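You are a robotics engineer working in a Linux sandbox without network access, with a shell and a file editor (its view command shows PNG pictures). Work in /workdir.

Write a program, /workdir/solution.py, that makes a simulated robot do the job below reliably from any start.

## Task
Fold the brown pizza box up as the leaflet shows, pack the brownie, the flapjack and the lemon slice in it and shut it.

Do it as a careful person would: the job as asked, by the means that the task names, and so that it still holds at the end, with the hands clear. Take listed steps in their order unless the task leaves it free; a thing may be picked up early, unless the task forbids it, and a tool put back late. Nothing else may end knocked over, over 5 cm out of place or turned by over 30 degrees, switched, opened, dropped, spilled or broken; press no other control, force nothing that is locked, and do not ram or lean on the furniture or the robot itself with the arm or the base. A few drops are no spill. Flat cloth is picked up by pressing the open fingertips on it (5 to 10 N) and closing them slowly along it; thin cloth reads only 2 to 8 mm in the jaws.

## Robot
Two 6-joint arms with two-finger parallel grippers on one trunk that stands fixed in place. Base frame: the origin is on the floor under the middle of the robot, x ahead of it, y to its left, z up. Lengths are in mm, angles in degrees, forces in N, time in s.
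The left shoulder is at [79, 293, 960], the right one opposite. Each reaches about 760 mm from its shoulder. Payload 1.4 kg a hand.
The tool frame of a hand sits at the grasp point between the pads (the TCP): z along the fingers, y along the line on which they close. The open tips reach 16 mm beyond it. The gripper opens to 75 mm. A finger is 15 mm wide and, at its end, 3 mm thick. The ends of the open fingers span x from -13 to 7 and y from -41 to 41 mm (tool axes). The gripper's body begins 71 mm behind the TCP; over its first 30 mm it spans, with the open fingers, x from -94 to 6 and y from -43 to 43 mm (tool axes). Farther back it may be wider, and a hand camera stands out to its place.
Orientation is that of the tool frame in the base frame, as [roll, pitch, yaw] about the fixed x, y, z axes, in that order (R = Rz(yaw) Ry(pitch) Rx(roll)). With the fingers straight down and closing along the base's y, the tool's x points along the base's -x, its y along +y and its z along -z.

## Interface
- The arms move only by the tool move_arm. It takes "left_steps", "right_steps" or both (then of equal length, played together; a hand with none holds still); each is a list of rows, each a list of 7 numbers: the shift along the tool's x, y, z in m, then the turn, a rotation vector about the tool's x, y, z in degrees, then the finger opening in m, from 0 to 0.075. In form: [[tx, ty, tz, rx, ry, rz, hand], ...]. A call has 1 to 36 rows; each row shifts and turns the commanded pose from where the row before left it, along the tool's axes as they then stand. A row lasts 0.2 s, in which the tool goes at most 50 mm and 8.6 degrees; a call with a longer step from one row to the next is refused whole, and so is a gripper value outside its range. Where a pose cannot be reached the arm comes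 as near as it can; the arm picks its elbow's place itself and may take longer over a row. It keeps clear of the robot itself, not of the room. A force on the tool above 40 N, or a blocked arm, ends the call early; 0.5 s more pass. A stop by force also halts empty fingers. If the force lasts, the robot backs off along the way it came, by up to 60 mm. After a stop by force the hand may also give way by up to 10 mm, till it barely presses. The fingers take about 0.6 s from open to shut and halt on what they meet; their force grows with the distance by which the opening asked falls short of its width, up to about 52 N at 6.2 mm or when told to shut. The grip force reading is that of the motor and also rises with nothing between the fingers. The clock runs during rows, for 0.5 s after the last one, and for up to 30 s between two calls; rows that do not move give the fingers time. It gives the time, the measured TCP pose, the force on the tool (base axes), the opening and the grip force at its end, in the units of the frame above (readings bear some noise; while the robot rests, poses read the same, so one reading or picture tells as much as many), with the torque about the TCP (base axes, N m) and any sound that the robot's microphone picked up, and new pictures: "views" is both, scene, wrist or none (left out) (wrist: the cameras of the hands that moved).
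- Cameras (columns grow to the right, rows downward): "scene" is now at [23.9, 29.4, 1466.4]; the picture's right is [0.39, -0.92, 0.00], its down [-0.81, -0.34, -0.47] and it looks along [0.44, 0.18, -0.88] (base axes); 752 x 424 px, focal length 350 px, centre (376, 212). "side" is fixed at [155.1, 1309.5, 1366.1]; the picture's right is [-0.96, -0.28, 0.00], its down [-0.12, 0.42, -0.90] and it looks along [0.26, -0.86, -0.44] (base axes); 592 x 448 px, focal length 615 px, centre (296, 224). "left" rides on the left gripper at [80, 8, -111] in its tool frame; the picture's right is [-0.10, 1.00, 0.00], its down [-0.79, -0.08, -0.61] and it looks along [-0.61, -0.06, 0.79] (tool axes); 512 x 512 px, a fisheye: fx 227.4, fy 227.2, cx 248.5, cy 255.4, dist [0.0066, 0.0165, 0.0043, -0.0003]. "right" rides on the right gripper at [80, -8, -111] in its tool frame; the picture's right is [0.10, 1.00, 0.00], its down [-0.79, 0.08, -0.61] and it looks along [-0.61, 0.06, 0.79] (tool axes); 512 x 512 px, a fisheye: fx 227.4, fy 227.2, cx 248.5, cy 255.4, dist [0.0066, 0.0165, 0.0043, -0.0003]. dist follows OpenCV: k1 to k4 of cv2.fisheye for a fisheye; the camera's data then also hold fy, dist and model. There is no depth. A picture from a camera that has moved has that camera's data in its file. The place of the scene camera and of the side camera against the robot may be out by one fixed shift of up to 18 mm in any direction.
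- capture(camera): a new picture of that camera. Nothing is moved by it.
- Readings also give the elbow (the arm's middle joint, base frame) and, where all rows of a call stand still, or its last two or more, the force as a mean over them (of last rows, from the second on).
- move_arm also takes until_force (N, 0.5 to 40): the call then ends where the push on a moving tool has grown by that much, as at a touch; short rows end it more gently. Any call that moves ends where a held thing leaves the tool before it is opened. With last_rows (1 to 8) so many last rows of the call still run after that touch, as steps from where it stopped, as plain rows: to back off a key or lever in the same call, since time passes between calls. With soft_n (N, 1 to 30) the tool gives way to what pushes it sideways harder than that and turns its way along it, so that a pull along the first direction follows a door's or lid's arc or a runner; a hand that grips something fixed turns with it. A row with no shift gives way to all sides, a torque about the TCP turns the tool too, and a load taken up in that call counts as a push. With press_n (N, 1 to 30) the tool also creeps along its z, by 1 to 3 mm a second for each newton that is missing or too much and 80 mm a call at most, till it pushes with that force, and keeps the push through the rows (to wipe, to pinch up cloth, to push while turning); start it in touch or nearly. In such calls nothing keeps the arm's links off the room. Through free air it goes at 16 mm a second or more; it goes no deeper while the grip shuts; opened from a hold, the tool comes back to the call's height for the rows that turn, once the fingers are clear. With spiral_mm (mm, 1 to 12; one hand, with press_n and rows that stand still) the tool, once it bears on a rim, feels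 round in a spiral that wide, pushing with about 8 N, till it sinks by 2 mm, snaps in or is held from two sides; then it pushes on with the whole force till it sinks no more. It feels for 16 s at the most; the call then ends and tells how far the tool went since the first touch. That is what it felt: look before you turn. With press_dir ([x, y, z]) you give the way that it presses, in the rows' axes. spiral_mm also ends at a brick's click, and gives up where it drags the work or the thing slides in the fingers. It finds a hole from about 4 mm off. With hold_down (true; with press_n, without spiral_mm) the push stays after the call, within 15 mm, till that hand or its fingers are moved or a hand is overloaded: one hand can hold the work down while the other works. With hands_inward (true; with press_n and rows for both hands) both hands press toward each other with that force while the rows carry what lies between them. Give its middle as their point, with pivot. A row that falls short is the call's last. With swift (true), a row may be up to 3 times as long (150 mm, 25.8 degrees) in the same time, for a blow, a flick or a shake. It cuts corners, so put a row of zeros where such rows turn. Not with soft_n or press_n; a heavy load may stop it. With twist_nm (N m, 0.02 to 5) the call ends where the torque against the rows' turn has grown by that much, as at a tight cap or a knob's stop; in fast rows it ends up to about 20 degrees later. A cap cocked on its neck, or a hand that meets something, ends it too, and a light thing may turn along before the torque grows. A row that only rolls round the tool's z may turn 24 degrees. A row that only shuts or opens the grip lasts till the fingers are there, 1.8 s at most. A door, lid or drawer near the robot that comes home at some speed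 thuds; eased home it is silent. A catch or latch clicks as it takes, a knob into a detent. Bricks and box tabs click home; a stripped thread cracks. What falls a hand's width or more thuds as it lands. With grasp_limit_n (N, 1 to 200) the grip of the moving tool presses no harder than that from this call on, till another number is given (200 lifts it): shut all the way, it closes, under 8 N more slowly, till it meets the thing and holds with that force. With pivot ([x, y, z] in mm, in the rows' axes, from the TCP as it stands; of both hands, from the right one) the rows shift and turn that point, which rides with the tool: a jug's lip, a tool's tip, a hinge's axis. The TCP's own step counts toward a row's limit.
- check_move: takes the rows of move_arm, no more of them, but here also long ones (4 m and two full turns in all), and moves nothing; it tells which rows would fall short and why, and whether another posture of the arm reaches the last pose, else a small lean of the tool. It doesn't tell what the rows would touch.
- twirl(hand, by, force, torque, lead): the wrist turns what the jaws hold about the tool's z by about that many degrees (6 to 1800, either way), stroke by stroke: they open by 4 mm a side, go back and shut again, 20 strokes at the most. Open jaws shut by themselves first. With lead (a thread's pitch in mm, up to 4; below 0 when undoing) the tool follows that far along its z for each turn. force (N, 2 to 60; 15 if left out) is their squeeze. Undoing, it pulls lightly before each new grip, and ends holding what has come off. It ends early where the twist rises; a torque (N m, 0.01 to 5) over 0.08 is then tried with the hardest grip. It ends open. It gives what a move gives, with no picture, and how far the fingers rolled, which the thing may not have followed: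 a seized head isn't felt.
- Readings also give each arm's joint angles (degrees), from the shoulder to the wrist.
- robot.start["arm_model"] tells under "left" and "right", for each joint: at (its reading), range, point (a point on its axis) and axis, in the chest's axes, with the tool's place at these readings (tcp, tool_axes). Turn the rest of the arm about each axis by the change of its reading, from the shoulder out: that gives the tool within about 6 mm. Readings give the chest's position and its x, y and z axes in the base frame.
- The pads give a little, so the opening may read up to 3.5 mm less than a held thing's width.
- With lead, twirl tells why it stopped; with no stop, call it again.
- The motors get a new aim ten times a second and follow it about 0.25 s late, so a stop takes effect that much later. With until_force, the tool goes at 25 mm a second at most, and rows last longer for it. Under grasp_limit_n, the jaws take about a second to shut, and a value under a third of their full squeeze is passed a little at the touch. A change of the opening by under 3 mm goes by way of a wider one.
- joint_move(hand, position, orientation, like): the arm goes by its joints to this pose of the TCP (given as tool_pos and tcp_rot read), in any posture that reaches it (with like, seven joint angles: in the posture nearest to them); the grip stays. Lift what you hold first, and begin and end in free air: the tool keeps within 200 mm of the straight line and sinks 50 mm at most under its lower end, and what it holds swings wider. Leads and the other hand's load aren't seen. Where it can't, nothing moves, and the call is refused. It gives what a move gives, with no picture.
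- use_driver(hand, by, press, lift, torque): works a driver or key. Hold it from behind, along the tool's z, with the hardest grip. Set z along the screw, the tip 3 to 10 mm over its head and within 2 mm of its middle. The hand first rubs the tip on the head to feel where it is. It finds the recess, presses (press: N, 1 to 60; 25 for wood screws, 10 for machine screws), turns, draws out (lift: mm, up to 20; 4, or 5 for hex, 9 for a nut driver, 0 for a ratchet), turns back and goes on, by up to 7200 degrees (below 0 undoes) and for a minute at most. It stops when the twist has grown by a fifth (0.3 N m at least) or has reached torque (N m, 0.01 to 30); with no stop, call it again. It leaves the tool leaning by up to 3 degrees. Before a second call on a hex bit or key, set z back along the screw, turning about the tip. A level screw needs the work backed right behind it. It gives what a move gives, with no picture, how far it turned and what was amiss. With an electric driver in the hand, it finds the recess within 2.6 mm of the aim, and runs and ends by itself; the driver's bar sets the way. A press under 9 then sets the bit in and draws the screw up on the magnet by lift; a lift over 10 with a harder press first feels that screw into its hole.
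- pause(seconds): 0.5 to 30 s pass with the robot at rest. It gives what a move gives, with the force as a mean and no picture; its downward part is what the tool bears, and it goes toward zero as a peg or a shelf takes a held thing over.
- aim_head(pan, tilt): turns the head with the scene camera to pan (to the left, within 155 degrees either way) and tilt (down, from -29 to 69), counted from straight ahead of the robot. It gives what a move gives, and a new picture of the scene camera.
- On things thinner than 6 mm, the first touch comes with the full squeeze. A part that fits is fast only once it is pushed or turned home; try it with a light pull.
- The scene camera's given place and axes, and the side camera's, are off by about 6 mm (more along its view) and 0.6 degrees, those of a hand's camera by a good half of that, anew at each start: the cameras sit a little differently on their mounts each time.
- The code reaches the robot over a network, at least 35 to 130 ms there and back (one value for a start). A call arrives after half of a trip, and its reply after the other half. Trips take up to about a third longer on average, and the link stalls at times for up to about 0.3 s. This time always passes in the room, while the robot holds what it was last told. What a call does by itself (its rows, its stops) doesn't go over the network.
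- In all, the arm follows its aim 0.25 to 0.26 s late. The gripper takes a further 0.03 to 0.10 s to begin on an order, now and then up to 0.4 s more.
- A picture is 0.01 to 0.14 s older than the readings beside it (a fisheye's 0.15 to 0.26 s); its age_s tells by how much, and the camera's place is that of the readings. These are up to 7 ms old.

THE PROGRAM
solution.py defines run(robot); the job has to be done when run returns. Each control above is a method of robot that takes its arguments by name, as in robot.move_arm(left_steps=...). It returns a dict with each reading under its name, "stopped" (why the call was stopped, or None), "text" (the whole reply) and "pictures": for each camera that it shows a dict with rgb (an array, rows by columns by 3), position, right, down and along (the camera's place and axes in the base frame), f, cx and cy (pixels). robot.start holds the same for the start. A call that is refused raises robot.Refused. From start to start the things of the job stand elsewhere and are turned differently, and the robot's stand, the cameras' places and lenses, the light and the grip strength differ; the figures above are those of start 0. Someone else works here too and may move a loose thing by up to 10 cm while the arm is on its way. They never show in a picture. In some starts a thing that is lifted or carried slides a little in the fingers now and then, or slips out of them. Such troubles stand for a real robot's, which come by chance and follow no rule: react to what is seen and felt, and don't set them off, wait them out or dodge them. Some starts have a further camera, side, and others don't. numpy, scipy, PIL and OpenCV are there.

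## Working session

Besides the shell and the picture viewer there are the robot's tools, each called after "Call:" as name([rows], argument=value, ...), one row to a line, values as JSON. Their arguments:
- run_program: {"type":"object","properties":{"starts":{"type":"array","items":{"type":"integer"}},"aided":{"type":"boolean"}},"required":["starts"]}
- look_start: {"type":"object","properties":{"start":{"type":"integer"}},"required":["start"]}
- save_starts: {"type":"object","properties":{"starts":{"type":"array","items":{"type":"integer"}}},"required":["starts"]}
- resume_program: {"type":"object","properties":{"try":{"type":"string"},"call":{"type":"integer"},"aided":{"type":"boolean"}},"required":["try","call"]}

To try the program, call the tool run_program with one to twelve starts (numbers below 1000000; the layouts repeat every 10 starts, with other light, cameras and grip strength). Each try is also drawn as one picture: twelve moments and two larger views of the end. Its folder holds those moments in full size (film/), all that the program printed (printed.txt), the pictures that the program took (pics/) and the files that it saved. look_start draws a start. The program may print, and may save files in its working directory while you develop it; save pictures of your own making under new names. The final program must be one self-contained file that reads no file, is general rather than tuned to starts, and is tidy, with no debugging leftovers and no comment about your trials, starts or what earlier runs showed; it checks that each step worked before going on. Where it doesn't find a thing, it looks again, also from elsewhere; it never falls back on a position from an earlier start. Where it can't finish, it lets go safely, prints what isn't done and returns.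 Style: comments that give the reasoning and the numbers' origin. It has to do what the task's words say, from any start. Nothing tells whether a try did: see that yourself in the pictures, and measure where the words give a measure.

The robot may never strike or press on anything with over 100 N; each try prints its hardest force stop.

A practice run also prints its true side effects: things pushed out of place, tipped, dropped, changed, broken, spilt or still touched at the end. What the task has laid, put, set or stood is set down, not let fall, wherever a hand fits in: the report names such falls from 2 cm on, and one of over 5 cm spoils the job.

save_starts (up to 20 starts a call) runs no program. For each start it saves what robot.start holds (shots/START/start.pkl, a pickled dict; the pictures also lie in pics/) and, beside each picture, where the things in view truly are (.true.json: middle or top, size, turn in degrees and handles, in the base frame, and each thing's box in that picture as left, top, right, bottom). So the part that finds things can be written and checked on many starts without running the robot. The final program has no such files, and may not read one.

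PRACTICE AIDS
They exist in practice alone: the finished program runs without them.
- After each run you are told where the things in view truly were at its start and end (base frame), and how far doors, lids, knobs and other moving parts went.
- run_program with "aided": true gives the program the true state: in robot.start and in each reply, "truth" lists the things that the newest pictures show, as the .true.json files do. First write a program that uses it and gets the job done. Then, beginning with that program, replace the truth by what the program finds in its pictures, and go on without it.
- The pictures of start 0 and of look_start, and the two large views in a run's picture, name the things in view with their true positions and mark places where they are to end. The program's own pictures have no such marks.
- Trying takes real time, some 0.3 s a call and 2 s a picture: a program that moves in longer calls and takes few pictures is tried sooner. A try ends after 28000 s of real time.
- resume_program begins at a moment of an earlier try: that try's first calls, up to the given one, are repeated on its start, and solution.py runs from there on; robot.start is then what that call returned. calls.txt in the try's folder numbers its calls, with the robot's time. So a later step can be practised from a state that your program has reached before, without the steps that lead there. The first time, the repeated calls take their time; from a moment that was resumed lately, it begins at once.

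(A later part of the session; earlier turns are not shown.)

```bash
cd /workdir/dev; cat g_lid.py
```

```text
# ---------------------------------------------------------------- the lid

class Lidder(Folder):
    holding = False      # whether the right hand has the front wall in its jaws
    rock = 0.0           # how far that hand has tipped it; the box itself sags back by up to 4 degrees

    def take_wall(self, z=18.5):
        if not self.holding:
            self.grip_wall(z)
            self.holding = True

    def leave_wall(self):
        p, R = self.arms['right'].aim
        self.release('right', Way(p, R, 35))
        self.move(right=Way(p + 70 * UP, R))
        self.holding = False

    def put_down(self):
        level = self.carried(self.box.place, 0, speed=5) if self.holding and self.rock else None
        self.holding, self.rock, self.box = False, 0.0, self.box and self.box.moved(rock=0.0)
        if level:
            self.move(right=level)

    def carried(self, place, rock, **more):
        """The right hand's pose once it has taken the box to a place."""
        (p, R), now, then = self.arms['right'].aim, self.box.moved(rock=self.rock), self.box.moved(place, rock=rock)
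        return Way(then.at(*now.local(p)), then.R @ now.R.T @ R, **more)

    def carry(self, *place, rock=0.0):
        """Slides the box by its front wall, and rocks it forward to bring the lid higher."""
        box = self.box
        n = int(max(box.distance(place) / 12, abs(rock - self.rock) / 2)) + 2
        self.move(right=[self.carried(x[:3], x[3]) for x in np.linspace((*box.place, self.rock), (*place, rock), n)[1:]])
        self.box, self.rock = box.moved(place, rock=rock), rock
        if self.arms['right'].opening < 5:
            self.holding = False
            raise Failed('the box slipped out of the fingers')

    def high_way(self, x, y, gap=75):
        """The left hand above the half-raised lid."""
        p = vec(x, y, 1030)
        return Way(p, hand_axes('left', p, 32), gap, free=True)

    def look_at_lid(self, *unsure):
        """Sees the lid from the side, with the left hand's camera."""
        for x, y in ((330, 290), (350, 340), (330, 230)):
            self.move(left=self.high_way(x, y), rest=2)
            box = self.fit_box([self.hand_view('left')], unsure)
            if box:
                self.box = box
                versus(self, 'lid')   #D
                return
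        raise Failed('the lid is not where it was')

    def behind_lid(self, back, lid, reach, off=0.0, force=0.0, **more):
        """The left fingers on the lid's outer face, so far from its crease. While the lid is low,
        its edge rides on their sloping back."""
        box, slope = self.box, back + lid
        p, P = box.moved(back=back, lid=lid).point('lid', 0, 149.5 + reach, -FACE - np.interp(slope, (10, 50, 85), (19, 9, 2)) - off)
        R = fold_axes(box, 'back', np.interp(slope, (40, 90, 160), (-45, -38, -45)), -1, np.interp(reach, (160, 200), (-15, -25)))
        return Way(p, R, 0, push=force * P[:, 2], **more)

    def flap_way(self, box, flap, along, out=0.0, gap=None, fold=0.0, twist=0.0, **more):
        """The left fingers 30 mm onto the lid's flap from its free edge, or `out` mm short of that."""
        C, A, O, N = crease(box, 'flap', along)
        d = turn(A * flap) @ O
        return Way(C + (16 + out) * d, frame(-d, -A) @ turn((0, -29, 0)), gap, push=fold * (N + O / 2), twist=twist * A, **more)

    def raise_lid(self):
        """A push on the lid's edge would bend the lid's own crease as soon as the back wall's. So the fingers
        pinch the flap and keep it bent back by 10 degrees, which takes that much load off the lid's crease."""
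        box = self.box
        back, lid, rock = (box.angles[n] for n in ('back', 'lid', 'rock'))
        self.pinch('left', lambda t, *a, **more: self.flap_way(box, t, -30, *a, **more), [10], 10)

        def way(t, lid, flap=-10.0, rock=0.0, **more):
            return self.flap_way(box.moved(back=t, lid=lid, rock=rock), flap, -30, **more)
        # The box comes level again while the wall rises its first 40 degrees; the lid gives 8 degrees under the load.
        shares = np.linspace(0, 1, 17)[1:]
        self.move(left=[way(back + (50 - back) * k, lid + (8 - lid) * min(4 * k, 1), 10 - 20 * min(4 * k, 1), rock * (1 - k),
                            fold=1.6 * min(4 * k, 1), twist=-0.2 * min(4 * k, 1)) for k in shares],
                  right=[self.carried(box.place, self.rock * (1 - k)) for k in shares], rest=0)
        self.rock = box.angles['rock'] = 0.0
        fingers(self, 'left', 'half up'); where(self, 'left'); show(self, '', 'left', True)   #D
        self.move(left=[way(t, 8, fold=1.7, twist=-0.2) for t in np.linspace(50, 90, 13)[1:]] + [way(90, 18, fold=2.2, twist=-0.2, speed=10)])
        fingers(self, 'left', 'lid up'); where(self, 'left'); show(self, '', 'scene', True)   #D
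        self.call('pause', seconds=15)
        self.move(left=[way(t, t / 9, -t / 18) for t in range(85, 34, -5)])
        self.release('left', way(36, 3, 0, gap=38))
        self.move(left=way(36, 3, 0, out=50))

    def slope(self):
        return self.box.angles['back'] + self.box.angles['lid']

    def raise_back(self):
        def step():
            self.take_wall()
            # Rocked by 18 degrees, the flat lid ends 14 cm above the table, where the left hand gets round it.
            self.carry(430, 52, 8, rock=np.clip(18 - self.slope() / 2, 0, 18))
            self.look_at_lid()
            self.raise_lid()
            self.box.angles.update(back=36, lid=3)
        self.insist('raising the back wall', lambda: self.box.angles['back'] > 20 and self.slope() > 30, step, lambda: self.look_at_lid('back'))
        mark(self, 'J')   #D

    def bend(self, way, come, first, until, rests):
        """Pinches a flap of the lid, turns it well past its place and holds it there till the crease has set."""
        self.pinch('left', way, come, first)
        self.move(left=[way(t, twist=0.25) for t in np.linspace(first, until, 17)[1:]])
        fingers(self, 'left', 'over'); show(self, '', 'left')   #D
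        if self.arms['left'].opening < 0.6:
            raise Failed('the card slipped out of the fingers')
        self.call('pause', seconds=8)
        self.move(left=[way(t) for t in np.linspace(until, rests, 8)[1:]])
        self.release('left', way(rests, gap=38))
        self.move(left=way(rests, 50))

    def fold_wing(self, name, slope, come):
        self.take_wall()
        self.carry(440, 30, 45, rock=np.clip(slope - self.slope(), 0, 18))
        self.look_at_lid()
        box, first = self.box, self.box.angles[name]

        def way(t, out=0.0, gap=None, twist=0.0, **more):
            C, A, O, _ = crease(box, name, 55)
            along = box.point('lid', 0, 0)[1][:, 1]
            d = turn(A * t) @ O
            R = frame(-along * cosd(22) - d * sind(22), -d)
            return Way(C + 33 * d - out * R[:, 2], R, gap, twist=twist * A, **more)
        self.bend(way, [t for t in come if t > first] + [first], first, 153, 90)
        box.angles[name] = 89

    def turn_to_flap(self, *unsure):
        """Turns the flap toward the left hand, whose camera then sees the near wing as well."""
        self.take_wall()
        self.carry(435, 95, -12, rock=np.clip(47 - self.slope(), 0, 10))
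        self.look_at_lid(*unsure)

    def fold_flap(self):
        self.turn_to_flap()
        box, first = self.box, self.box.angles['flap'] + 10

        def way(t, *a, **more):
            return self.flap_way(box.moved(back=box.angles['back'] - np.interp(t, (50, 110), (0, 10))), t, -20, *a, **more)
        self.bend(way, [first], first, 130, 70)
        box.angles['flap'] = 68

    def fold_lid_edges(self):
        for name, rests, step, look in (('wing+', 89, lambda: self.fold_wing('wing+', 47, ()), self.look_at_lid),
                                        ('wing-', 89, lambda: self.fold_wing('wing-', 56, (75, 50, 25)), self.turn_to_flap),
                                        ('flap', 68, self.fold_flap, self.look_at_lid)):
            self.insist("folding the lid's " + name[:4], lambda: self.box.angles[name] > rests - 16, step, lambda: look(name))
            self.box.angles[name] = rests      # surer than the picture, which shows it nearly edge-on
            mark(self, name)   #D

    def stop_way(self, tilt, z, gap, off=0.0):
        box = self.box
        R = fold_axes(box, 'back', tilt, -1, -18)
        return Way(box.at(-10, -98 - off, z) + gap / 2 * turn(box.R[:, 0] * tilt) @ box.R[:, 1], R, gap)

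    def lower_lid(self):
        """The left fingers get behind the lid and push it up and over, to 35 degrees short of shut."""
        box, stop, Y = self.box, self.stop_way, self.box.R[:, 1]

        def behind(state, **more):
            return self.behind_lid(*state, np.interp(sum(state), (95, 125), (158, 95)), **more)
        start = vec(box.angles['back'], box.angles['lid'])
        # The lid's crease gives a sixth of what the wall's does. Beyond a slope of 112 degrees the flap would meet the right hand.
        half = start + vec(1, 1 / 6) * min(90 - start[0], (112 - start.sum()) * 6 / 7)
        first = behind(start, off=25)
        self.move(left=[self.high_way(*(first.p + 50 * Y)[:2], 0), Way(first.p + 45 * Y + 35 * UP, first.R, free=True), first])
        self.move(left=[behind(state, force=min((state[0] - start[0]) / 10, 1.7)) for state in np.linspace(start, half, 10)])
        where(self, 'left', 'up'); show(self, '', 'right', True)   #D
        # The right hand turns out of the lid's way about its outer finger, which stays as a stop.
        self.holding = False
        self.move(right=[stop(0, 27, 30), stop(5, 42, 36), stop(25, 44, 36), stop(48, 44, 36)])
        self.move(left=[behind(state, force=2.0) for state in np.linspace(half, (90, 55), 7)[1:]])
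        where(self, 'left', 'half'); show(self, '', 'right', True); mark(self, 'N'); induce(self, 'half')   #D

    def tuck(self):
        box, stop = self.box, self.stop_way
        X, Y = box.R[:, 0], box.R[:, 1]
        right = self.arms['right']

        def astride(lid, flap, **more):
            """The right fingers astride the lid's front edge: one on the lid, one on the flap."""
            now = box.moved(back=90, lid=lid, flap=flap)
            upper = now.point('lid', 0, 333 - 30, -FACE - 1)[0]
            lower = now.point('flap', 0, 333 + 34, -FACE - 1)[0]
            return Way((upper + lower) / 2, frame(-np.cross(X, upper - lower), -X) @ turn((0, -22, 0)),
                       np.linalg.norm(upper - lower), **more)
        self.move(right=[stop(48, 48, 36, 20), stop(45, 70, 50, 70)])
        self.move(left=self.behind_lid(90, 60, 95, force=2.2))
        flap = box.angles['flap']
        w = astride(63, flap)
        self.move(right=[Way(w.p - 45 * w.R[:, 2] - 40 * Y, w.R, w.gap), Way(w.p - 30 * w.R[:, 2], w.R)])
        self.settle('right', within=2)
        self.hand_view('right')   #D
        self.move(right=astride(63, flap, speed=8, push=-1.2 * UP))
        fingers(self, 'right', 'astride'); show(self, '', 'scene', True)   #D
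        p, R = self.arms['left'].aim
        fence, F = box.at(0, 96.6 + FACE + 7, 25), fold_axes(box, 'back', -5, -1, -10)
        self.move(left=[Way(p + 30 * UP, R), Way(fence + 30 * Y + 70 * UP, F), Way(fence + 20 * Y, F), Way(fence, F, speed=6, push=-Y)])
        where(self, 'left', 'fence'); show(self, '', 'scene', True); mark(self, 'O')   #D
        fence, push, brace = self.arms['left'].pose()[0], -1.2 * UP, -Y
        steps = [(63, t) for t in np.linspace(flap, 118, 7)[1:]] + [(63, 118), (67, 118), (71, 116), (75, 113), (78, 110), (80, 108)]
        for lid, t in steps:
            self.move(right=astride(lid, t, push=push, speed=6), left=Way(fence, F, push=brace - (push @ Y) * Y))
            LOG('   ', lid, round(t), 'push', push @ box.R, 'miss', self.miss('right') @ box.R, 'L', self.miss('left') @ box.R); show(self, '', 'right')   #D
            push = push - 0.7 * right.force_for(self.miss('right'))
            push = push * min(1, 13 / np.linalg.norm(push))
            brace = brace - 0.5 * self.arms['left'].force_for(self.miss('left'))
        fingers(self, 'right', 'in'); mark(self, 'P')   #D
        # The lower finger steps back; the upper one pushes the lid home.
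        w = astride(81, 108)
        tip = w.p + w.gap / 2 * w.R[:, 1] * np.sign(w.R[:, 1] @ Y)
        R = fold_axes(box, 'back', 15, -1, -20)
        off = 28 * R[:, 1] * np.sign(R[:, 1] @ Y)
        self.move(right=Way(tip - off, R, 56, push=-3 * UP, speed=6), left=Way(fence, F, push=-2 * Y))
        fingers(self, 'right', 'free'); show(self, '', 'right')   #D
        tip[2] = TABLE + 56
        self.move(right=[Way(tip - off, R, push=-4 * UP, speed=6), Way(tip - off, R, push=-8 * UP)])
        fingers(self, 'right', 'home'); show(self, '', 'right')   #D
        self.call('pause', seconds=10)
        self.move(left=[Way(fence + 15 * Y, F), Way(fence + 25 * Y + 100 * UP, F)])
        self.move(right=[Way(tip - off, R), Way(tip - off + 100 * UP, R, speed=10)])
        box.angles.update(back=90, lid=90, flap=90)

    def shut(self):
        def step():
            if self.slope() > 100:
                raise Failed('the lid is stuck half shut')
            self.take_wall(27)
            self.carry(max(420, self.edge + 105), 90, 5)
            self.look_at_lid()
            self.lower_lid()
            self.tuck()
            self.park(*HANDS)
        self.insist('shutting the lid', lambda: self.slope() > 172, step, lambda: self.look_at_lid('back'), 3)
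```

```bash
cd /workdir/dev; cat h_cake.py
```

```text
# ---------------------------------------------------------------- the cakes

GRASP = 8          # the fingers' ends above a cake's underside: the arm may be 4 mm off
LEAN = 10          # more, and the fingers' sloping backs would meet the far wall inside the box
OFF = 12           # for the same reason a cake is held so far from its middle, toward the camera
PACK_PLACE = (420, 15, 22)
SLOTS = (68, -54, 0)      # where the cakes go, from the box's middle toward the lid; the front leaves room for the flap


def cake_axes(yaw):
    """Jaws across a cake whose length lies along `yaw`; the camera is at the end that `yaw` points from."""
    return frame(-UP, -heading(yaw)) @ turn((0, -LEAN, 0))


def cake_grip(place, yaw, z):
    return vec(*place[:2], TABLE + z) - OFF * heading(yaw), cake_axes(yaw)


def patch(place, length=CAKE[0], width=CAKE[1]):
    """A rectangle on the table."""
    return place[:2] + np.array(whole([(length / 2, -width / 2), (length / 2, width / 2)])) @ turn(UP * place[2])[:2, :2].T


def apart(a, b):
    """The gap between two convex patches of the table, each given by its points; below 0 if they overlap."""
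    return max((q @ edges[:, :2].T + edges[:, 2]).min(0).max() for edges, q in ((ConvexHull(a).equations, b), (ConvexHull(b).equations, a)))


def footprint(box):
    return np.concatenate(box.corners())[:, :2]


class Packer(Lidder):
    taken = None       # the pose in which the right hand took the cake that it holds
    packed = ()        # the cakes that have been given a slot
    laid = ()          # those that have been set down in the box

    def grasp_yaw(self, x, y, yaw):
        """Of the two ways round to take a cake, the one that leaves more room, and that room: to the joints'
        limits, or from the hand's camera (110 mm behind the tip) to the robot's own stand."""
        def room(a):
            return min(x - (110 + OFF) * cosd(a) - 200, *(self.arms['right'].solve(*cake_grip((x, y), a, z))[1] for z in (5, 86)))
        best = max(yaw, yaw + 180, key=room)
        return best, room(best)

    def graspable(self, name, place=None, room=12):
        """Whether the hand gets to a cake, and its open fingers down both sides of it. They span 76 mm at the
        height of a cake's top, and 100 mm at that of the box's walls."""
        place = self.cakes[name].place if place is None else place
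        span = patch(place, 44, 100)
        clear = (self.box.angles['front'] < 80 or apart(span, footprint(self.box)) > 0
                 or abs(self.box.local(np.c_[span, np.full(4, TABLE)])[:, :2]).max() < 88)
        return (clear and all(apart(patch(place, 44, 76), patch(cake.place)) > 0 for n, cake in self.cakes.items() if n != name)
                and self.grasp_yaw(*place)[1] > room)

    def cake_in(self, view, cake, within):
        """The cake as a picture shows it, if it lies within so many mm of where it is thought to be."""
        # A wall in the shade has the brownie's colour.
        walls = [self.box] if cake.floor == TABLE and self.box.angles['front'] > 80 else []
        seen, score = search(cake, view, vec(*within), np.arange(-90, 90, 10), walls)
        LOG('   cake', cake.name, '%.2f' % score)   #D
        least = 0.5 if cake.floor == TABLE else 0.25      # in the box, a wall may hide a part of it
        return refine(seen, [view], {'place': (10, 10, 10)}, (4, 2, 1.5)) if score > least else None

    def find_cakes(self, *names):
        """Looks for cakes on the whole table: with the scene camera, then with the right hand's."""
        low, high = vec(self.edge, self.end), vec(780, 330)
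        self.park('right')
        for spot in (None, (400, -200), (550, -150), (420, 0)):
            if spot:
                self.move(right=self.look_way('right', vec(*spot, TABLE + 200)), rest=2)
            view = self.hand_view('right') if spot else self.scene_view()
            found = {name: self.cake_in(view, Cake(name, *(low + high) / 2, 0), (high - low) / 2) for name in names}
            self.cakes.update({name: cake for name, cake in found.items() if cake})
            for c in found.values(): c and versus(self, 'found', c)   #D
            names = [name for name in names if not found[name]]
            if not names:
                return
        raise Failed('the %s is nowhere to be seen' % names[0])

    def hover(self, name, way_for):
        """Brings the right hand over a cake, and follows it if the hand's camera shows it elsewhere."""
        for _ in range(3):
            cake = self.cakes[name]
            self.move(right=way_for(cake.place), rest=2)
            seen = self.cake_in(self.hand_view('right'), cake, (130, 130))
            if not seen:
                raise Failed('the %s is not where it was' % name)
            self.cakes[name] = seen
            versus(self, 'hover', seen)   #D
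            if seen.distance(cake.place) < 20:
                break
        return self.cakes[name].place

    def draw(self, name, goal):
        """Presses lightly on a cake that is too far off to be lifted, and draws it nearer."""
        def over(place):
            p = vec(*place[:2], TABLE + 80)
            return Way(p, hand_axes('right', p, self.least_lean('right', [p], 90), 0, 90), 0, free=True)
        place, z = self.hover(name, over), self.cakes[name].floor + CAKE[2]
        points = np.linspace((*place[:2], z), (*goal[:2], z), 9)
        lean = self.least_lean('right', [points[0] + 40 * UP], 90)
        axes = [hand_axes('right', p, lean, 0, 90) for p in points]
        points = [p + lowest(R) * UP for p, R in zip(points, axes)]
        self.move(right=Way(points[0] + 10 * UP, axes[0], speed=20))
        self.settle('right', within=2)
        self.move(right=[Way(points[0], axes[0], speed=4), Way(points[0], axes[0], push=-3 * UP)])
        self.move(right=[Way(p, R, push=3 * (0.5 * unit(p - o) - UP), speed=15) for p, o, R in zip(points[1:], points, axes[1:])])
        where(self, 'right', 'drawn')   #D
        self.move(right=[Way(points[-1], axes[-1]), Way(points[-1] + 70 * UP, axes[-1])])

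    def lift(self, name):
        def over(place, z=86, **more):
            return Way(*cake_grip(place, self.grasp_yaw(*place)[0], z), 64, **more)
        arm, was = self.arms['right'], self.cakes[name]
        place = self.hover(name, lambda place: over(place, free=True))
        if was.distance(place) > 25 and not self.graspable(name):
            raise Failed('the %s has been moved to where the fingers do not get round it' % name)
        self.move(right=[over(place, 60), over(place, 36)])
        self.settle('right', within=2)
        self.move(right=[over(place, GRASP + 6, speed=12), over(place, GRASP, speed=3)])
        self.settle('right', within=1.5)
        where(self, 'right', 'round')   #D
        self.play({'right': [(arm.told, 0.0)]}, rest=6, grasp_limit_n=12)
        fingers(self, 'right', 'cake')   #D
        self.taken = arm.aim
        if not 35 < arm.opening < 44:
            raise Failed('the fingers did not get the %s across its width' % name)
        self.move(right=[Way(arm.aim[0] + 12 * UP, arm.aim[1], speed=6), Way(arm.aim[0] + 80 * UP, arm.aim[1], speed=22)], rest=2, carrying=True)

    def bring_over(self, p, R):
        """Carries a cake at a height where it clears the box's walls (58 mm) by 2 cm."""
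        self.move(right=Way((*p[:2], TABLE + 88), R, speed=30, free=True), rest=2, carrying=True)
        self.settle('right', within=2)

    def set_down(self, p, R):
        self.move(right=[Way(p + 7 * UP, R, speed=12), Way(p, R, speed=3), Way(p, R, push=-1.2 * UP)], carrying=True)
        fingers(self, 'right', 'laid')   #D
        if self.miss('right')[2] > 11:      # half a cake's height
            raise Failed('something lies under the cake')
        self.let_go()

    def let_go(self):
        arm = self.arms['right']
        self.play({'right': [(arm.told, max(50.0, arm.opening + 5))]}, rest=3, grasp_limit_n=200)
        self.taken = None
        self.move(right=Way(arm.aim[0] + 30 * UP, arm.aim[1], speed=12))

    def put_down(self):
        """A cake that is still in the fingers goes back to where it was taken from."""
        arm = self.arms['right']
        if self.taken and 35 < arm.opening < 44:
            p, R = arm.pose()
            self.move(right=Way((*p[:2], TABLE + 88), R, speed=15))
            self.bring_over(*self.taken)
            self.set_down(*self.taken)
        elif self.taken:
            self.let_go()
        super().put_down()

    def free_spot(self, name, keep_out, drawn):
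        """A place for a cake where the fingers get round it, as near the table's corner as can be, so
        that there is room for the next. One that is drawn keeps its turn and needs a free way."""
        cake = self.cakes[name]
        others = [c.place for n, c in self.cakes.items() if n != name]
        spots = [vec(x, y, yaw) for x in np.arange(self.edge + 35, 560, 10) for y in np.arange(-290, -140, 10)
                 for yaw in ([cake.place[2]] if drawn else (90, 0))]
        for spot in sorted(spots, key=lambda s: cake.distance(s) if drawn else s[0] + 0.5 * abs(s[1] + 230) - s[2] / 3):
            ground = patch(spot)
            way = np.r_[ground, patch(cake.place)]
            if ((ground.min(0) > (self.edge + 10, self.end + 6)).all() and apart(ground, keep_out) > (0 if drawn else 15)
                    and all(apart(patch(spot, 104, 68), patch(other, 104, 68)) > 0 for other in others)
                    and not (drawn and any(apart(way, patch(other)) < min(4, apart(way[4:], patch(other)) - 2) for other in others))
                    and self.graspable(name, spot, 22 if drawn else 15)):
                return spot

    def shift(self, name, spot):
        self.lift(name)
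        p, R = cake_grip(spot, self.grasp_yaw(*spot)[0], GRASP)
        self.bring_over(p, R)
        self.set_down(p, R)

    def clear_cakes(self):
        """Moves any cake aside that lies where the box will be slid and folded."""
        places = np.linspace(self.sides_place(), np.add(EARS_PLACE, (0, -15, 0)), 4)
        keep_out = np.concatenate([footprint(Box(*place)) for place in places])
        self.park(*HANDS)
        for _ in range(9):
            self.find_cakes(*CAKES)
            names = sorted((n for n, c in self.cakes.items() if apart(patch(c.place), keep_out) < 6), key=lambda n: self.cakes[n].place[0])
            plans = [(n, not self.graspable(n), self.free_spot(n, keep_out, not self.graspable(n))) for n in names]
            plans = [plan for plan in plans if plan[2] is not None]
            LOG('clear', names, plans)   #D
            if not plans:
                return
            name, far, spot = plans[0]
            if self.attempt('moving the %s aside' % name, lambda: (self.draw if far else self.shift)(name, spot)):
                self.withdraw()

    def in_box(self, name):
        """A cake's place in the box's frame, or None if it lies outside."""
        x, y, _ = self.box.local(vec(*self.cakes[name].place[:2], TABLE))
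        return (x, y) if max(abs(x), abs(y)) < BASE_W else None

    def lay(self, name, y):
        """Puts the held cake across the box. A last look tells whether it has slid along the fingers, or the box has moved."""
        for _ in range(3):
            box = self.box
            self.bring_over(box.at(-22, y, 0), cake_axes(box.place[2]))
            view, (p, R) = self.hand_view('right'), self.arms['right'].pose()
            self.box = self.seen_in(view)
            if self.box.distance(box.place) < 15:
                break
        along = np.arange(10, 100)
        own = sample(view.coloured(name), view.pixels(p - GRASP * UP + along[:, None] * unit(R[:, 0] * (1, 1, 0))))
        slid = along[np.cumsum(2 * own - 1).argmax()] - CAKE[0] / 2
        LOG('   slid', slid)   #D
        if abs(slid + OFF) > 22:
            raise Failed('the %s has slid in the fingers' % name)
        # Beyond x = -12 the fingers' sloping backs would meet the far wall.
        p, R = self.box.at(min(slid - 4, -12), y, FACE + GRASP), cake_axes(self.box.place[2])
        induce(self, 'drop')   #D
        self.move(right=Way(p + 62 * UP, R, speed=10), carrying=True)
        self.settle('right', within=3)
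        self.set_down(p, R)
        self.cakes[name] = Cake(name, *(p - slid * self.box.R[:, 0])[:2], self.box.place[2], TABLE + CARD)
        self.laid += (name,)

    def shove(self, name, slot):
        """The open fingers need room beside a cake, so the last way to the front or the back wall is a push."""
        (x, y), s, R = self.in_box(name), np.sign(slot), cake_axes(self.box.place[2])

        def way(y, z, **more):
            return Way(self.box.at(min(x, -12), y, FACE + z), R, **more)
        if self.arms['right'].aim[0][2] > TABLE + 60:
            self.move(right=way(y - 34 * s, 80, gap=0, free=True))
        self.move(right=[way(y - 34 * s, 38, gap=0), way(y - 34 * s, 9, speed=12), way(slot - 24 * s, 9, speed=5),
                         way(slot - 42 * s, 9), way(slot - 42 * s, 38)])

    def look_for(self, name):
        """Looks into the box for a cake and for those before it; then round the table, if it is not there."""
        before, view = self.box, self.look(hand='right')
        for n in self.packed:
            seen = self.cake_in(view, Cake(n, *self.box.place, TABLE + CARD), (76, 76))
            if seen:
                self.cakes[n] = seen
                versus(self, 'inside', seen)   #D
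            elif n != name:      # hidden behind a wall; it goes where the box goes
                x, y, yaw = self.cakes[n].place
                self.cakes[n].place = vec(*self.box.at(*before.local(vec(x, y, TABLE)))[:2], yaw + self.box.place[2] - before.place[2])
        if not (seen and self.in_box(name)):
            self.find_cakes(name, *(n for n in CAKES if n not in self.packed))

    def in_the_way(self, name):
        """Whether the lid's wings or its flap, which come down 85 mm from the middle, would land on a cake."""
        corners = self.box.local(np.c_[patch(self.cakes[name].place), np.full(4, TABLE)])
        return abs(corners[:, 0]).max() > 82 or corners[:, 1].min() < -84

    def pack_one(self, name, slot):
        def short():
            return np.sign(slot) * (slot - self.in_box(name)[1]) > 12

        def step():
            # One that has slipped into the box may lie askew, so it is taken up again if there is room.
            if not self.in_box(name) or name not in self.laid and self.graspable(name):
                if not self.graspable(name):
                    spot = self.free_spot(name, footprint(self.box), True)
                    return self.draw(name, vec(430, -200) if spot is None else spot)
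                middle = np.mean([(self.in_box(n) or (0, 0))[1] for n in CAKES if n != name])
                self.lift(name)
                self.lay(name, 36 * np.sign(slot) or middle)
            elif self.in_the_way(name):
                return self.draw(name, self.box.at(-4, max(self.in_box(name)[1], SLOTS[1] + 4), 0))
            if slot:
                self.shove(name, slot)
            self.move(right=Way(self.arms['right'].aim[0] + 50 * UP, self.arms['right'].aim[1]))

        def done():
            return self.in_box(name) and (name in self.laid or not self.graspable(name)) and not short() and not self.in_the_way(name)
        self.insist('packing the ' + name, done, step, lambda: self.look_for(name), 8)

    def pack(self):
        def step():
            self.take_wall()
            self.carry(*PACK_PLACE)
            self.leave_wall()
            self.park(*HANDS)
        self.insist('bringing the box to the cakes', lambda: self.box.distance(PACK_PLACE) < 30, step, lambda: self.look(hand='right'))
        self.find_cakes(*(n for n in CAKES if n not in self.packed))
        mark(self, 'M')   #D
        for k, slot in enumerate(SLOTS):
            if k == len(self.packed):      # the nearest goes first, which makes room for drawing the far ones in
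                self.packed += (min((n for n in CAKES if n not in self.packed),
                                    key=lambda n: (not self.graspable(n), np.hypot(*(self.cakes[n].place[:2] - (430, -200))))),)
            self.pack_one(self.packed[k], slot)
        mark(self, 'M1')   #D
```

```bash
cd /workdir; ./mkall; cd dev; time ./dry 2>&1 | tail -50
```

```text
The box is folded, packed and shut.
0  f>330,-272 b>391,42 f>418,-24 l~530,-200 l>402,15
The box is folded, packed and shut.
1  b>391,42 f>418,-24 l~537,-210 l>402,15
The box is folded, packed and shut.
2  f>391,42 b>418,-24 l~530,-280 l>402,15
The box is folded, packed and shut.
3  f>391,42 l>418,-24 b~342,-270 b>402,15
The box is folded, packed and shut.
4  f>391,42 b>418,-24 l~518,-170 l>402,15
The box is folded, packed and shut.
5  f>345,-230 l~527,-180 f>391,42 l>418,-24 b~417,-150 b>402,15
The box is folded, packed and shut.
6  b>391,42 f>418,-24 l~540,-240 l>402,15
The box is folded, packed and shut.
7  b>273,-242 l>343,-242 l>391,42 b>418,-24 f~513,-160 f>402,15
The box is folded, packed and shut.
8  f~480,-170 f>320,-192 b>391,42 f>418,-24 l~520,-160 l>402,15
The box is folded, packed and shut.
9  b>325,-242 b>391,42 f~525,-170 f>418,-24 l~525,-200 l>402,15
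right attempt:988 get_ready:909 6 L8 [392. 120. 891.] [ 55.  52.  47.  62. 110.  47.]
phantom right attempt:988 get_ready:909 -40 L0 [397. 103. 891.] [ 54.  52.  46.  65. 110.  48.]
apart attempt:988 push_ear:1211 32 L9 row 20
apart attempt:988 push_ear:1214 39 L9 row 0
left bend:1529 pinch:1255 8 L9 [476. 385. 993.] [-26.  36.  57.  80.  48. -27.]
left fold_wing:1551 bend:1537 9 L9 [ 248.   99. 1030.] [47.  0. 88. 79. 90.  2.]
left turn_to_flap:1558 look_at_lid:1468 12 L9 [ 269.  122. 1030.] [40. -3. 91. 76. 90.  2.]
right get_ready:906 park:826 8 L6 [ 236. -486.  990.] [-41.   3.  95.  80.  91. -34.]
plate attempt:988 slide:1067 32 L4 row 8
right attempt:988 place_blank:1185 12 L4 [372. 159. 901.] [ 64.  50.  53.  54. 102. -57.]
right withdraw:980 draw_back:974 9 L8 [ 457. -177.  951.] [11. 31. 67. 79. 90. 84.]
left get_ready:906 park:826 5 L9 [290. 117. 996.] [33. 12. 84. 83. 89. 36.]
real	0m39.198s
user	0m38.797s
sys	0m0.188s
```

Call:
run_program(starts=[60,61,62,63,64,65,66,67,68,69,71,74], aided=true)

```text
start 60: the program ran to its end; ended at 1055 s after 476 calls; force stops 0; side effects: none; picture: runs/078_start60/film.png
truly, at the start (base frame, mm): brown pizza box middle [458.0, 228.0, 741.0], turned -4.0 degrees; brownie middle [405.0, -169.0, 750.0], turned -7.0 degrees; brown pizza box inside top [458.0, 230.0, 743.0], turned -4.0 degrees; flapjack middle [408.0, -67.0, 750.0], turned -80.0 degrees; lemon slice middle [685.0, -142.0, 750.0], turned 64.0 degrees; brown pizza box left front ear middle [332.0, 114.0, 741.0], turned to -0.0 degrees (shut 90.0, open 0.0); brown pizza box left side middle [340.0, 236.0, 741.0], turned to 0.0 degrees (shut 90.0, open 0.0); brown pizza box front wall middle [450.0, 105.0, 741.0],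 turned to -0.0 degrees (shut 90.0, open 0.0); brown pizza box wall top middle [448.0, 75.0, 741.0], turned to -0.0 degrees (shut 90.0, open 0.0); brown pizza box inner wall middle [446.0, 46.0, 741.0], turned to -0.0 degrees (shut 90.0, open 0.0); brown pizza box left back ear middle [348.0, 358.0, 741.0], turned to 0.0 degrees (shut 90.0, open 0.0); brown pizza box right front ear middle [567.0, 98.0, 741.0], turned to -0.0 degrees (shut 90.0, open 0.0); brown pizza box back wall middle [466.0, 351.0, 741.0], turned to -0.0 degrees (shut 90.0, open 0.0); brown pizza box right side middle [576.0, 220.0, 741.0], turned to 0.0 degrees (shut 90.0, open 0.0); brown pizza box right back ear middle [584.0, 342.0, 741.0], turned to 0.0 degrees (shut 90.0, open 0.0); brown pizza box left lid wing middle [367.0, 480.0, 741.0], turned to 0.0 degrees (shut 90.0, open 0.0)
truly, at the end (base frame, mm): brown pizza box middle [420.0, 86.0, 741.0], turned 8.0 degrees; brownie middle [406.0, 149.0, 753.0], turned 4.0 degrees; brown pizza box inside top [420.0, 88.0, 743.0], turned 8.0 degrees; flapjack middle [420.0, 37.0, 753.0], turned -170.0 degrees; lemon slice middle [402.0, 90.0, 753.0], turned 8.0 degrees; brown pizza box left back ear middle [346.0, 170.0, 768.0], turned to 89.6 degrees (shut 90.0, open 0.0); brown pizza box back wall middle [408.0, 182.0, 768.0], turned to 89.7 degrees (shut 90.0, open 0.0); brown pizza box right back ear middle [470.0, 187.0, 768.0], turned to 89.6 degrees (shut 90.0, open 0.0); brown pizza box lid middle [420.0, 91.0, 791.0], turned to 92.4 degrees (shut 90.0, open 0.0); brown pizza box left lid wing middle [333.0, 77.0, 770.0], turned to 89.0 degrees (shut 90.0, open 0.0); brown pizza box left side middle [329.0, 74.0, 768.0], turned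 to 89.5 degrees (shut 90.0, open 0.0); brown pizza box right lid wing middle [506.0, 100.0, 770.0], turned to 89.8 degrees (shut 90.0, open 0.0); brown pizza box right side middle [511.0, 98.0, 768.0], turned to 89.5 degrees (shut 90.0, open 0.0); brown pizza box wall top middle [432.0, -7.0, 795.0], turned to 80.9 degrees (shut 90.0, open 0.0); brown pizza box left front ear middle [371.0, -15.0, 768.0], turned to 89.6 degrees (shut 90.0, open 0.0); brown pizza box lid flap middle [431.0, 1.0, 766.0], turned to 87.8 degrees (shut 90.0, open 0.0)
truly, parts that move: brown pizza box left front ear turns from 90 (shut) to 0 (open) degrees: -0 at the start, -25.4 to 144.8 on the way, 89.6 at the end; brown pizza box left side turns from 90 (shut) to 0 (open) degrees: 0 at the start, 0 to 145.4 on the way, 89.5 at the end; brown pizza box front wall turns from 90 (shut) to 0 (open) degrees: -0 at the start, -0.1 to 90.6 on the way, 89.5 at the end; brown pizza box wall top turns from 90 (shut) to 0 (open) degrees: -0 at the start, -0.2 to 98.3 on the way, 80.9 at the end; brown pizza box inner wall turns from 90 (shut) to 0 (open) degrees: -0 at the start, -0 to 109.8 on the way, 98.3 at the end; brown pizza box left back ear turns from 90 (shut) to 0 (open) degrees: 0 at the start, -25.3 to 147.8 on the way, 89.6 at the end; brown pizza box right front ear turns from 90 (shut) to 0 (open) degrees: -0 at the start, -17.5 to 150.3 on the way, 89.6 at the end; brown pizza box back wall turns from 90 (shut) to 0 (open) degrees: -0 at the start, -0.8 to 90.5 on the way, 89.7 at the end
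The box is folded, packed and shut.

start 61: the program ran to its end; ended at 1038 s after 480 calls; force stops 0; side effects: brownie was dropped, not set down; brownie was let fall 7 cm into its place; picture: runs/078_start61/film.png
truly, at the start (base frame, mm): brown pizza box middle [496.0, 136.0, 741.0], turned 2.0 degrees; brownie middle [418.0, -224.0, 750.0], turned 92.0 degrees; brown pizza box inside top [496.0, 137.0, 743.0], turned 2.0 degrees; flapjack middle [545.0, -190.0, 750.0], turned 36.0 degrees; lemon slice middle [711.0, -198.0, 750.0], turned 18.0 degrees; brown pizza box left side middle [378.0, 132.0, 741.0], turned to 0.0 degrees (shut 90.0, open 0.0); brown pizza box left front ear middle [381.0, 10.0, 741.0], turned to -0.0 degrees (shut 90.0, open 0.0); brown pizza box left back ear middle [374.0, 255.0, 741.0], turned to 0.0 degrees (shut 90.0, open 0.0); brown pizza box inner wall middle [501.0, -47.0, 741.0], turned to -0.0 degrees (shut 90.0, open 0.0); brown pizza box wall top middle [500.0, -17.0, 741.0], turned to -0.0 degrees (shut 90.0, open 0.0); brown pizza box front wall middle [499.0, 13.0, 741.0], turned to -0.0 degrees (shut 90.0, open 0.0); brown pizza box back wall middle [492.0, 259.0, 741.0], turned to -0.0 degrees (shut 90.0, open 0.0); brown pizza box left lid wing middle [381.0, 377.0, 741.0], turned to 0.0 degrees (shut 90.0, open 0.0); brown pizza box right front ear middle [617.0, 17.0, 741.0], turned to -0.0 degrees (shut 90.0, open 0.0)
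truly, at the end (base frame, mm): brown pizza box middle [442.0, 86.0, 741.0], turned 5.0 degrees; brownie middle [426.0, 145.0, 753.0], turned 3.0 degrees; brown pizza box inside top [442.0, 87.0, 743.0], turned 5.0 degrees; flapjack middle [439.0, 36.0, 753.0], turned 7.0 degrees; lemon slice middle [429.0, 88.0, 753.0], turned 5.0 degrees; brown pizza box left back ear middle [372.0, 173.0, 768.0], turned to 89.6 degrees (shut 90.0, open 0.0); brown pizza box back wall middle [433.0, 182.0, 768.0], turned to 89.9 degrees (shut 90.0, open 0.0); brown pizza box right back ear middle [496.0, 184.0, 768.0], turned to 89.6 degrees (shut 90.0, open 0.0); brown pizza box lid middle [442.0, 91.0, 791.0], turned to 92.2 degrees (shut 90.0, open 0.0); brown pizza box left lid wing middle [355.0, 80.0, 770.0], turned to 90.9 degrees (shut 90.0, open 0.0); brown pizza box left side middle [351.0, 77.0, 768.0], turned to 89.5 degrees (shut 90.0, open 0.0); brown pizza box right lid wing middle [529.0, 96.0, 770.0], turned to 88.9 degrees (shut 90.0, open 0.0); brown pizza box right side middle [533.0, 94.0, 768.0], turned to 89.5 degrees (shut 90.0, open 0.0); brown pizza box wall top middle [450.0, -8.0, 795.0], turned to 80.4 degrees (shut 90.0, open 0.0); brown pizza box left front ear middle [388.0, -13.0, 768.0], turned to 89.6 degrees (shut 90.0, open 0.0); brown pizza box lid flap middle [450.0, 0.0, 766.0], turned to 88.0 degrees (shut 90.0, open 0.0)
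truly, parts that move: brown pizza box left side turns from 90 (shut) to 0 (open) degrees: 0 at the start, 0 to 142.1 on the way, 89.5 at the end; brown pizza box left front ear turns from 90 (shut) to 0 (open) degrees: -0 at the start, -15.9 to 149 on the way, 89.6 at the end; brown pizza box left back ear turns from 90 (shut) to 0 (open) degrees: 0 at the start, -15.9 to 153.9 on the way, 89.6 at the end; brown pizza box inner wall turns from 90 (shut) to 0 (open) degrees: -0 at the start, -0 to 109.5 on the way, 98.7 at the end; brown pizza box wall top turns from 90 (shut) to 0 (open) degrees: -0 at the start, -0.4 to 98.1 on the way, 80.4 at the end; brown pizza box front wall turns from 90 (shut) to 0 (open) degrees: -0 at the start, -0.1 to 90.7 on the way, 89.5 at the end; brown pizza box back wall turns from 90 (shut) to 0 (open) degrees: -0 at the start, -2.5 to 90.5 on the way, 89.9 at the end; brown pizza box left lid wing turns from 90 (shut) to 0 (open) degrees: 0 at the start, -0.5 to 154.4 on the way, 90.9 at the end
packing the brownie: INDUCED drop
The box is folded, packed and shut.

start 62: the program ran to its end; ended at 1003 s after 461 calls; force stops 0; side effects: none; picture: runs/078_start62/film.png
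truly, at the start (base frame, mm): brown pizza box middle [497.0, 46.0, 741.0], turned 17.0 degrees; brownie middle [374.0, -317.0, 750.0], turned 42.0 degrees; brown pizza box inside top [497.0, 48.0, 743.0], turned 17.0 degrees; flapjack middle [518.0, -269.0, 750.0], turned 28.0 degrees; lemon slice middle [666.0, -298.0, 750.0], turned 90.0 degrees; brown pizza box left back ear middle [349.0, 129.0, 741.0], turned to 0.0 degrees (shut 90.0, open 0.0); brown pizza box left side middle [384.0, 12.0, 741.0], turned to 0.0 degrees (shut 90.0, open 0.0); brown pizza box left front ear middle [420.0, -105.0, 741.0], turned to -0.0 degrees (shut 90.0, open 0.0); brown pizza box left lid wing middle [324.0, 249.0, 741.0], turned to 0.0 degrees (shut 90.0, open 0.0); brown pizza box back wall middle [462.0, 164.0, 741.0], turned to -0.0 degrees (shut 90.0, open 0.0); brown pizza box inner wall middle [550.0, -129.0, 741.0], turned to -0.0 degrees (shut 90.0, open 0.0); brown pizza box wall top middle [541.0, -101.0, 741.0], turned to -0.0 degrees (shut 90.0, open 0.0); brown pizza box front wall middle [533.0, -72.0, 741.0], turned to -0.0 degrees (shut 90.0, open 0.0); brown pizza box lid middle [428.0, 277.0, 741.0], turned to 0.0 degrees (shut 90.0, open 0.0); brown pizza box right back ear middle [575.0, 197.0, 741.0], turned to 0.0 degrees (shut 90.0, open 0.0); brown pizza box right side middle [611.0, 80.0, 741.0], turned to 0.0 degrees (shut 90.0, open 0.0)
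truly, at the end (base frame, mm): brown pizza box middle [426.0, 80.0, 741.0], turned 4.0 degrees; brownie middle [425.0, 29.0, 753.0], turned 7.0 degrees; brown pizza box inside top [426.0, 82.0, 743.0], turned 4.0 degrees; flapjack middle [413.0, 142.0, 753.0], turned 1.0 degrees; lemon slice middle [415.0, 85.0, 753.0], turned -176.0 degrees; brown pizza box left back ear middle [357.0, 168.0, 768.0], turned to 89.6 degrees (shut 90.0, open 0.0); brown pizza box back wall middle [418.0, 176.0, 768.0], turned to 89.8 degrees (shut 90.0, open 0.0); brown pizza box right back ear middle [481.0, 178.0, 768.0], turned to 89.6 degrees (shut 90.0, open 0.0); brown pizza box lid middle [426.0, 85.0, 791.0], turned to 92.2 degrees (shut 90.0, open 0.0); brown pizza box left lid wing middle [339.0, 76.0, 770.0], turned to 90.1 degrees (shut 90.0, open 0.0); brown pizza box left side middle [335.0, 73.0, 768.0], turned to 89.5 degrees (shut 90.0, open 0.0); brown pizza box right lid wing middle [513.0, 89.0, 770.0], turned to 88.7 degrees (shut 90.0, open 0.0); brown pizza box right side middle [518.0, 87.0, 768.0], turned to 89.5 degrees (shut 90.0, open 0.0); brown pizza box wall top middle [433.0, -13.0, 795.0], turned to 80.9 degrees (shut 90.0, open 0.0); brown pizza box left front ear middle [371.0, -18.0, 768.0], turned to 89.6 degrees (shut 90.0, open 0.0); brown pizza box lid flap middle [433.0, -6.0, 766.0], turned to 88.0 degrees (shut 90.0, open 0.0)
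truly, parts that move: brown pizza box left back ear turns from 90 (shut) to 0 (open) degrees: 0 at the start, -26.1 to 154.9 on the way, 89.6 at the end; brown pizza box left side turns from 90 (shut) to 0 (open) degrees: 0 at the start, 0 to 145.7 on the way, 89.5 at the end; brown pizza box left front ear turns from 90 (shut) to 0 (open) degrees: -0 at the start, -26.2 to 150.1 on the way, 89.6 at the end; brown pizza box left lid wing turns from 90 (shut) to 0 (open) degrees: 0 at the start, -0.2 to 152.5 on the way, 90.1 at the end; brown pizza box back wall turns from 90 (shut) to 0 (open) degrees: -0 at the start, -1 to 90.5 on the way, 89.8 at the end; brown pizza box inner wall turns from 90 (shut) to 0 (open) degrees: -0 at the start, -0 to 106.6 on the way, 98.2 at the end; brown pizza box wall top turns from 90 (shut) to 0 (open) degrees: -0 at the start, -0.2 to 98.3 on the way, 80.9 at the end; brown pizza box front wall turns from 90 (shut) to 0 (open) degrees: -0 at the start, -0.1 to 90.5 on the way, 89.5 at the end
packing the brownie: a move was cut short: stopped in row 8 (right hand): the held thing left the tool; the commanded pose is now the measured one
The box is folded, packed and shut.

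start 63: the program ran to its end; ended at 1073 s after 492 calls; force stops 0; side effects: none; picture: runs/078_start63/film.png
truly, at the start (base frame, mm): brown pizza box middle [457.0, 71.0, 741.0], turned 22.0 degrees; brownie middle [300.0, -272.0, 750.0], turned 165.0 degrees; brown pizza box inside top [456.0, 73.0, 743.0], turned 22.0 degrees; flapjack middle [467.0, -188.0, 750.0], turned -166.0 degrees; lemon slice middle [460.0, -303.0, 750.0], turned -168.0 degrees; brown pizza box left back ear middle [301.0, 140.0, 741.0], turned to 0.0 degrees (shut 90.0, open 0.0); brown pizza box left side middle [348.0, 26.0, 741.0], turned to 0.0 degrees (shut 90.0, open 0.0); brown pizza box back wall middle [410.0, 185.0, 741.0], turned to -0.0 degrees (shut 90.0, open 0.0); brown pizza box left lid wing middle [264.0, 257.0, 741.0], turned to 0.0 degrees (shut 90.0, open 0.0); brown pizza box left front ear middle [394.0, -87.0, 741.0], turned to -0.0 degrees (shut 90.0, open 0.0); brown pizza box lid middle [365.0, 294.0, 741.0], turned to 0.0 degrees (shut 90.0, open 0.0); brown pizza box front wall middle [504.0, -43.0, 741.0], turned to -0.0 degrees (shut 90.0, open 0.0); brown pizza box right back ear middle [520.0, 230.0, 741.0], turned to 0.0 degrees (shut 90.0, open 0.0); brown pizza box right side middle [566.0, 116.0, 741.0], turned to 0.0 degrees (shut 90.0, open 0.0); brown pizza box wall top middle [515.0, -70.0, 741.0], turned to -0.0 degrees (shut 90.0, open 0.0); brown pizza box inner wall middle [526.0, -98.0, 741.0], turned to -0.0 degrees (shut 90.0, open 0.0)
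truly, at the end (base frame, mm): brown pizza box middle [428.0, 76.0, 741.0], turned 4.0 degrees; brownie middle [416.0, 80.0, 753.0], turned -176.0 degrees; brown pizza box inside top [428.0, 78.0, 743.0], turned 4.0 degrees; flapjack middle [420.0, 138.0, 753.0], turned 178.0 degrees; lemon slice middle [418.0, 25.0, 753.0], turned -176.0 degrees; brown pizza box left back ear middle [359.0, 164.0, 768.0], turned to 90.7 degrees (shut 90.0, open 0.0); brown pizza box back wall middle [421.0, 172.0, 768.0], turned to 89.6 degrees (shut 90.0, open 0.0); brown pizza box right back ear middle [484.0, 174.0, 768.0], turned to 89.6 degrees (shut 90.0, open 0.0); brown pizza box lid middle [428.0, 81.0, 791.0], turned to 92.5 degrees (shut 90.0, open 0.0); brown pizza box left lid wing middle [341.0, 72.0, 770.0], turned to 89.5 degrees (shut 90.0, open 0.0); brown pizza box left side middle [337.0, 69.0, 768.0], turned to 89.5 degrees (shut 90.0, open 0.0); brown pizza box right lid wing middle [515.0, 85.0, 770.0], turned to 89.8 degrees (shut 90.0, open 0.0); brown pizza box right side middle [520.0, 83.0, 768.0], turned to 89.5 degrees (shut 90.0, open 0.0); brown pizza box wall top middle [435.0, -17.0, 795.0], turned to 82.8 degrees (shut 90.0, open 0.0); brown pizza box left front ear middle [373.0, -22.0, 768.0], turned to 89.6 degrees (shut 90.0, open 0.0); brown pizza box lid flap middle [435.0, -10.0, 766.0], turned to 87.7 degrees (shut 90.0, open 0.0)
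truly, parts that move: brown pizza box left back ear turns from 90 (shut) to 0 (open) degrees: 0 at the start, -21.9 to 157.6 on the way, 90.7 at the end; brown pizza box left side turns from 90 (shut) to 0 (open) degrees: 0 at the start, 0 to 144.1 on the way, 89.5 at the end; brown pizza box back wall turns from 90 (shut) to 0 (open) degrees: -0 at the start, -2.5 to 90.5 on the way, 89.6 at the end; brown pizza box left lid wing turns from 90 (shut) to 0 (open) degrees: 0 at the start, -0.6 to 151.1 on the way, 89.5 at the end; brown pizza box left front ear turns from 90 (shut) to 0 (open) degrees: -0 at the start, -21.9 to 143 on the way, 89.6 at the end; brown pizza box lid turns from 90 (shut) to 0 (open) degrees: 0 at the start, -1.5 to 92.5 on the way, 92.5 at the end; brown pizza box front wall turns from 90 (shut) to 0 (open) degrees: -0 at the start, -0.1 to 90.7 on the way, 89.5 at the end; brown pizza box right back ear turns from 90 (shut) to 0 (open) degrees: 0 at the start, -18.1 to 144.1 on the way, 89.6 at the end
locking the front wall: INDUCED 90.0
The box is folded, packed and shut.

start 64: the program ran to its end; ended at 614 s after 248 calls; force stops 1, the hardest at 40 N; side effects: none; picture: runs/078_start64/film.png
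truly, at the start (base frame, mm): brown pizza box middle [389.0, 133.0, 741.0], turned -11.0 degrees; brownie middle [327.0, -165.0, 750.0], turned 137.0 degrees; brown pizza box inside top [389.0, 135.0, 743.0], turned -11.0 degrees; flapjack middle [475.0, -177.0, 750.0], turned 128.0 degrees; lemon slice middle [594.0, -144.0, 750.0], turned 126.0 degrees; brown pizza box left side middle [273.0, 156.0, 741.0], turned to 0.0 degrees (shut 90.0, open 0.0); brown pizza box inner wall middle [353.0, -46.0, 741.0], turned to -0.0 degrees (shut 90.0, open 0.0); brown pizza box front wall middle [365.0, 12.0, 741.0], turned to -0.0 degrees (shut 90.0, open 0.0); brown pizza box left front ear middle [249.0, 35.0, 741.0], turned to -0.0 degrees (shut 90.0, open 0.0); brown pizza box wall top middle [359.0, -17.0, 741.0], turned to -0.0 degrees (shut 90.0, open 0.0); brown pizza box left back ear middle [296.0, 276.0, 741.0], turned to 0.0 degrees (shut 90.0, open 0.0); brown pizza box back wall middle [412.0, 254.0, 741.0], turned to -0.0 degrees (shut 90.0, open 0.0); brown pizza box right side middle [505.0, 110.0, 741.0], turned to 0.0 degrees (shut 90.0, open 0.0); brown pizza box right front ear middle [481.0, -10.0, 741.0], turned to -0.0 degrees (shut 90.0, open 0.0); brown pizza box right back ear middle [528.0, 230.0, 741.0], turned to 0.0 degrees (shut 90.0, open 0.0); brown pizza box lid middle [435.0, 370.0, 741.0], turned to 0.0 degrees (shut 90.0, open 0.0)
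truly, at the end (base frame, mm): brown pizza box middle [423.0, 104.0, 741.0], turned 3.0 degrees; brownie middle [327.0, -165.0, 750.0], turned 137.0 degrees; brown pizza box inside top [423.0, 106.0, 743.0], turned 3.0 degrees; flapjack middle [475.0, -177.0, 750.0], turned 128.0 degrees; lemon slice middle [594.0, -144.0, 750.0], turned 126.0 degrees; brown pizza box left lid wing middle [302.0, 343.0, 742.0], turned to 0.4 degrees (shut 90.0, open 0.0); brown pizza box lid flap middle [405.0, 459.0, 741.0], turned to 0.0 degrees (shut 90.0, open 0.0); brown pizza box lid middle [410.0, 345.0, 742.0], turned to -0.1 degrees (shut 90.0, open 0.0); brown pizza box left back ear middle [354.0, 190.0, 769.0], turned to 98.3 degrees (shut 90.0, open 0.0); brown pizza box back wall middle [416.0, 228.0, 742.0], turned to 0.1 degrees (shut 90.0, open 0.0); brown pizza box right lid wing middle [518.0, 354.0, 742.0], turned to 0.1 degrees (shut 90.0, open 0.0); brown pizza box right back ear middle [492.0, 200.0, 777.0], turned to 93.3 degrees (shut 90.0, open 0.0); brown pizza box left side middle [330.0, 100.0, 768.0], turned to 87.1 degrees (shut 90.0, open 0.0)
truly, parts that move: brown pizza box left side turns from 90 (shut) to 0 (open) degrees: 0 at the start, 0 to 146.1 on the way, 87.1 at the end; brown pizza box inner wall turns from 90 (shut) to 0 (open) degrees: -0 at the start, -0 to 0.6 on the way, 0.1 at the end; brown pizza box front wall turns from 90 (shut) to 0 (open) degrees: -0 at the start, -0 to 0.1 on the way, -0 at the end; brown pizza box left front ear turns from 90 (shut) to 0 (open) degrees: -0 at the start, -27.5 to -0 on the way, -12.6 at the end; brown pizza box wall top turns from 90 (shut) to 0 (open) degrees: -0 at the start, -0.3 to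 0.1 on the way, 0.1 at the end; brown pizza box left back ear turns from 90 (shut) to 0 (open) degrees: 0 at the start, -27.4 to 165.5 on the way, 98.3 at the end; brown pizza box back wall turns from 90 (shut) to 0 (open) degrees: -0 at the start, -0 to 0.1 on the way, 0.1 at the end; brown pizza box right side turns from 90 (shut) to 0 (open) degrees: 0 at the start, 0 to 142.6 on the way, 68.4 at the end
sliding the box: a move was cut short: stopped in row 11 (right hand): the force on the tool passed its limit at 40 N (the readings are from after the stop); the commanded pose is now the measured one
fold the ears in: folding the ears in did not work
Not done: fold the ears in; roll the front wall over the ears; raise the back wall and the lid; fold in the lid's wings and flap; pack the cakes; shut the lid

start 65: the program ran to its end; ended at 1110 s after 502 calls; force stops 0; side effects: none; picture: runs/078_start65/film.png
truly, at the start (base frame, mm): brown pizza box middle [479.0, 292.0, 741.0], turned 21.0 degrees; brownie middle [408.0, -150.0, 750.0], turned -4.0 degrees; brown pizza box inside top [479.0, 294.0, 743.0], turned 21.0 degrees; flapjack middle [396.0, -24.0, 750.0], turned -55.0 degrees; lemon slice middle [528.0, -44.0, 750.0], turned 160.0 degrees; brown pizza box left side middle [369.0, 250.0, 741.0], turned to 0.0 degrees (shut 90.0, open 0.0); brown pizza box left back ear middle [325.0, 365.0, 741.0], turned to 0.0 degrees (shut 90.0, open 0.0); brown pizza box left front ear middle [413.0, 136.0, 741.0], turned to -0.0 degrees (shut 90.0, open 0.0); brown pizza box back wall middle [435.0, 407.0, 741.0], turned to -0.0 degrees (shut 90.0, open 0.0); brown pizza box left lid wing middle [291.0, 482.0, 741.0],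 turned to 0.0 degrees (shut 90.0, open 0.0); brown pizza box front wall middle [523.0, 177.0, 741.0], turned to -0.0 degrees (shut 90.0, open 0.0); brown pizza box wall top middle [534.0, 149.0, 741.0], turned to -0.0 degrees (shut 90.0, open 0.0); brown pizza box lid middle [393.0, 518.0, 741.0], turned to 0.0 degrees (shut 90.0, open 0.0); brown pizza box inner wall middle [544.0, 122.0, 741.0], turned to -0.0 degrees (shut 90.0, open 0.0); brown pizza box right side middle [590.0, 334.0, 741.0], turned to 0.0 degrees (shut 90.0, open 0.0); brown pizza box right back ear middle [546.0, 449.0, 741.0], turned to 0.0 degrees (shut 90.0, open 0.0)
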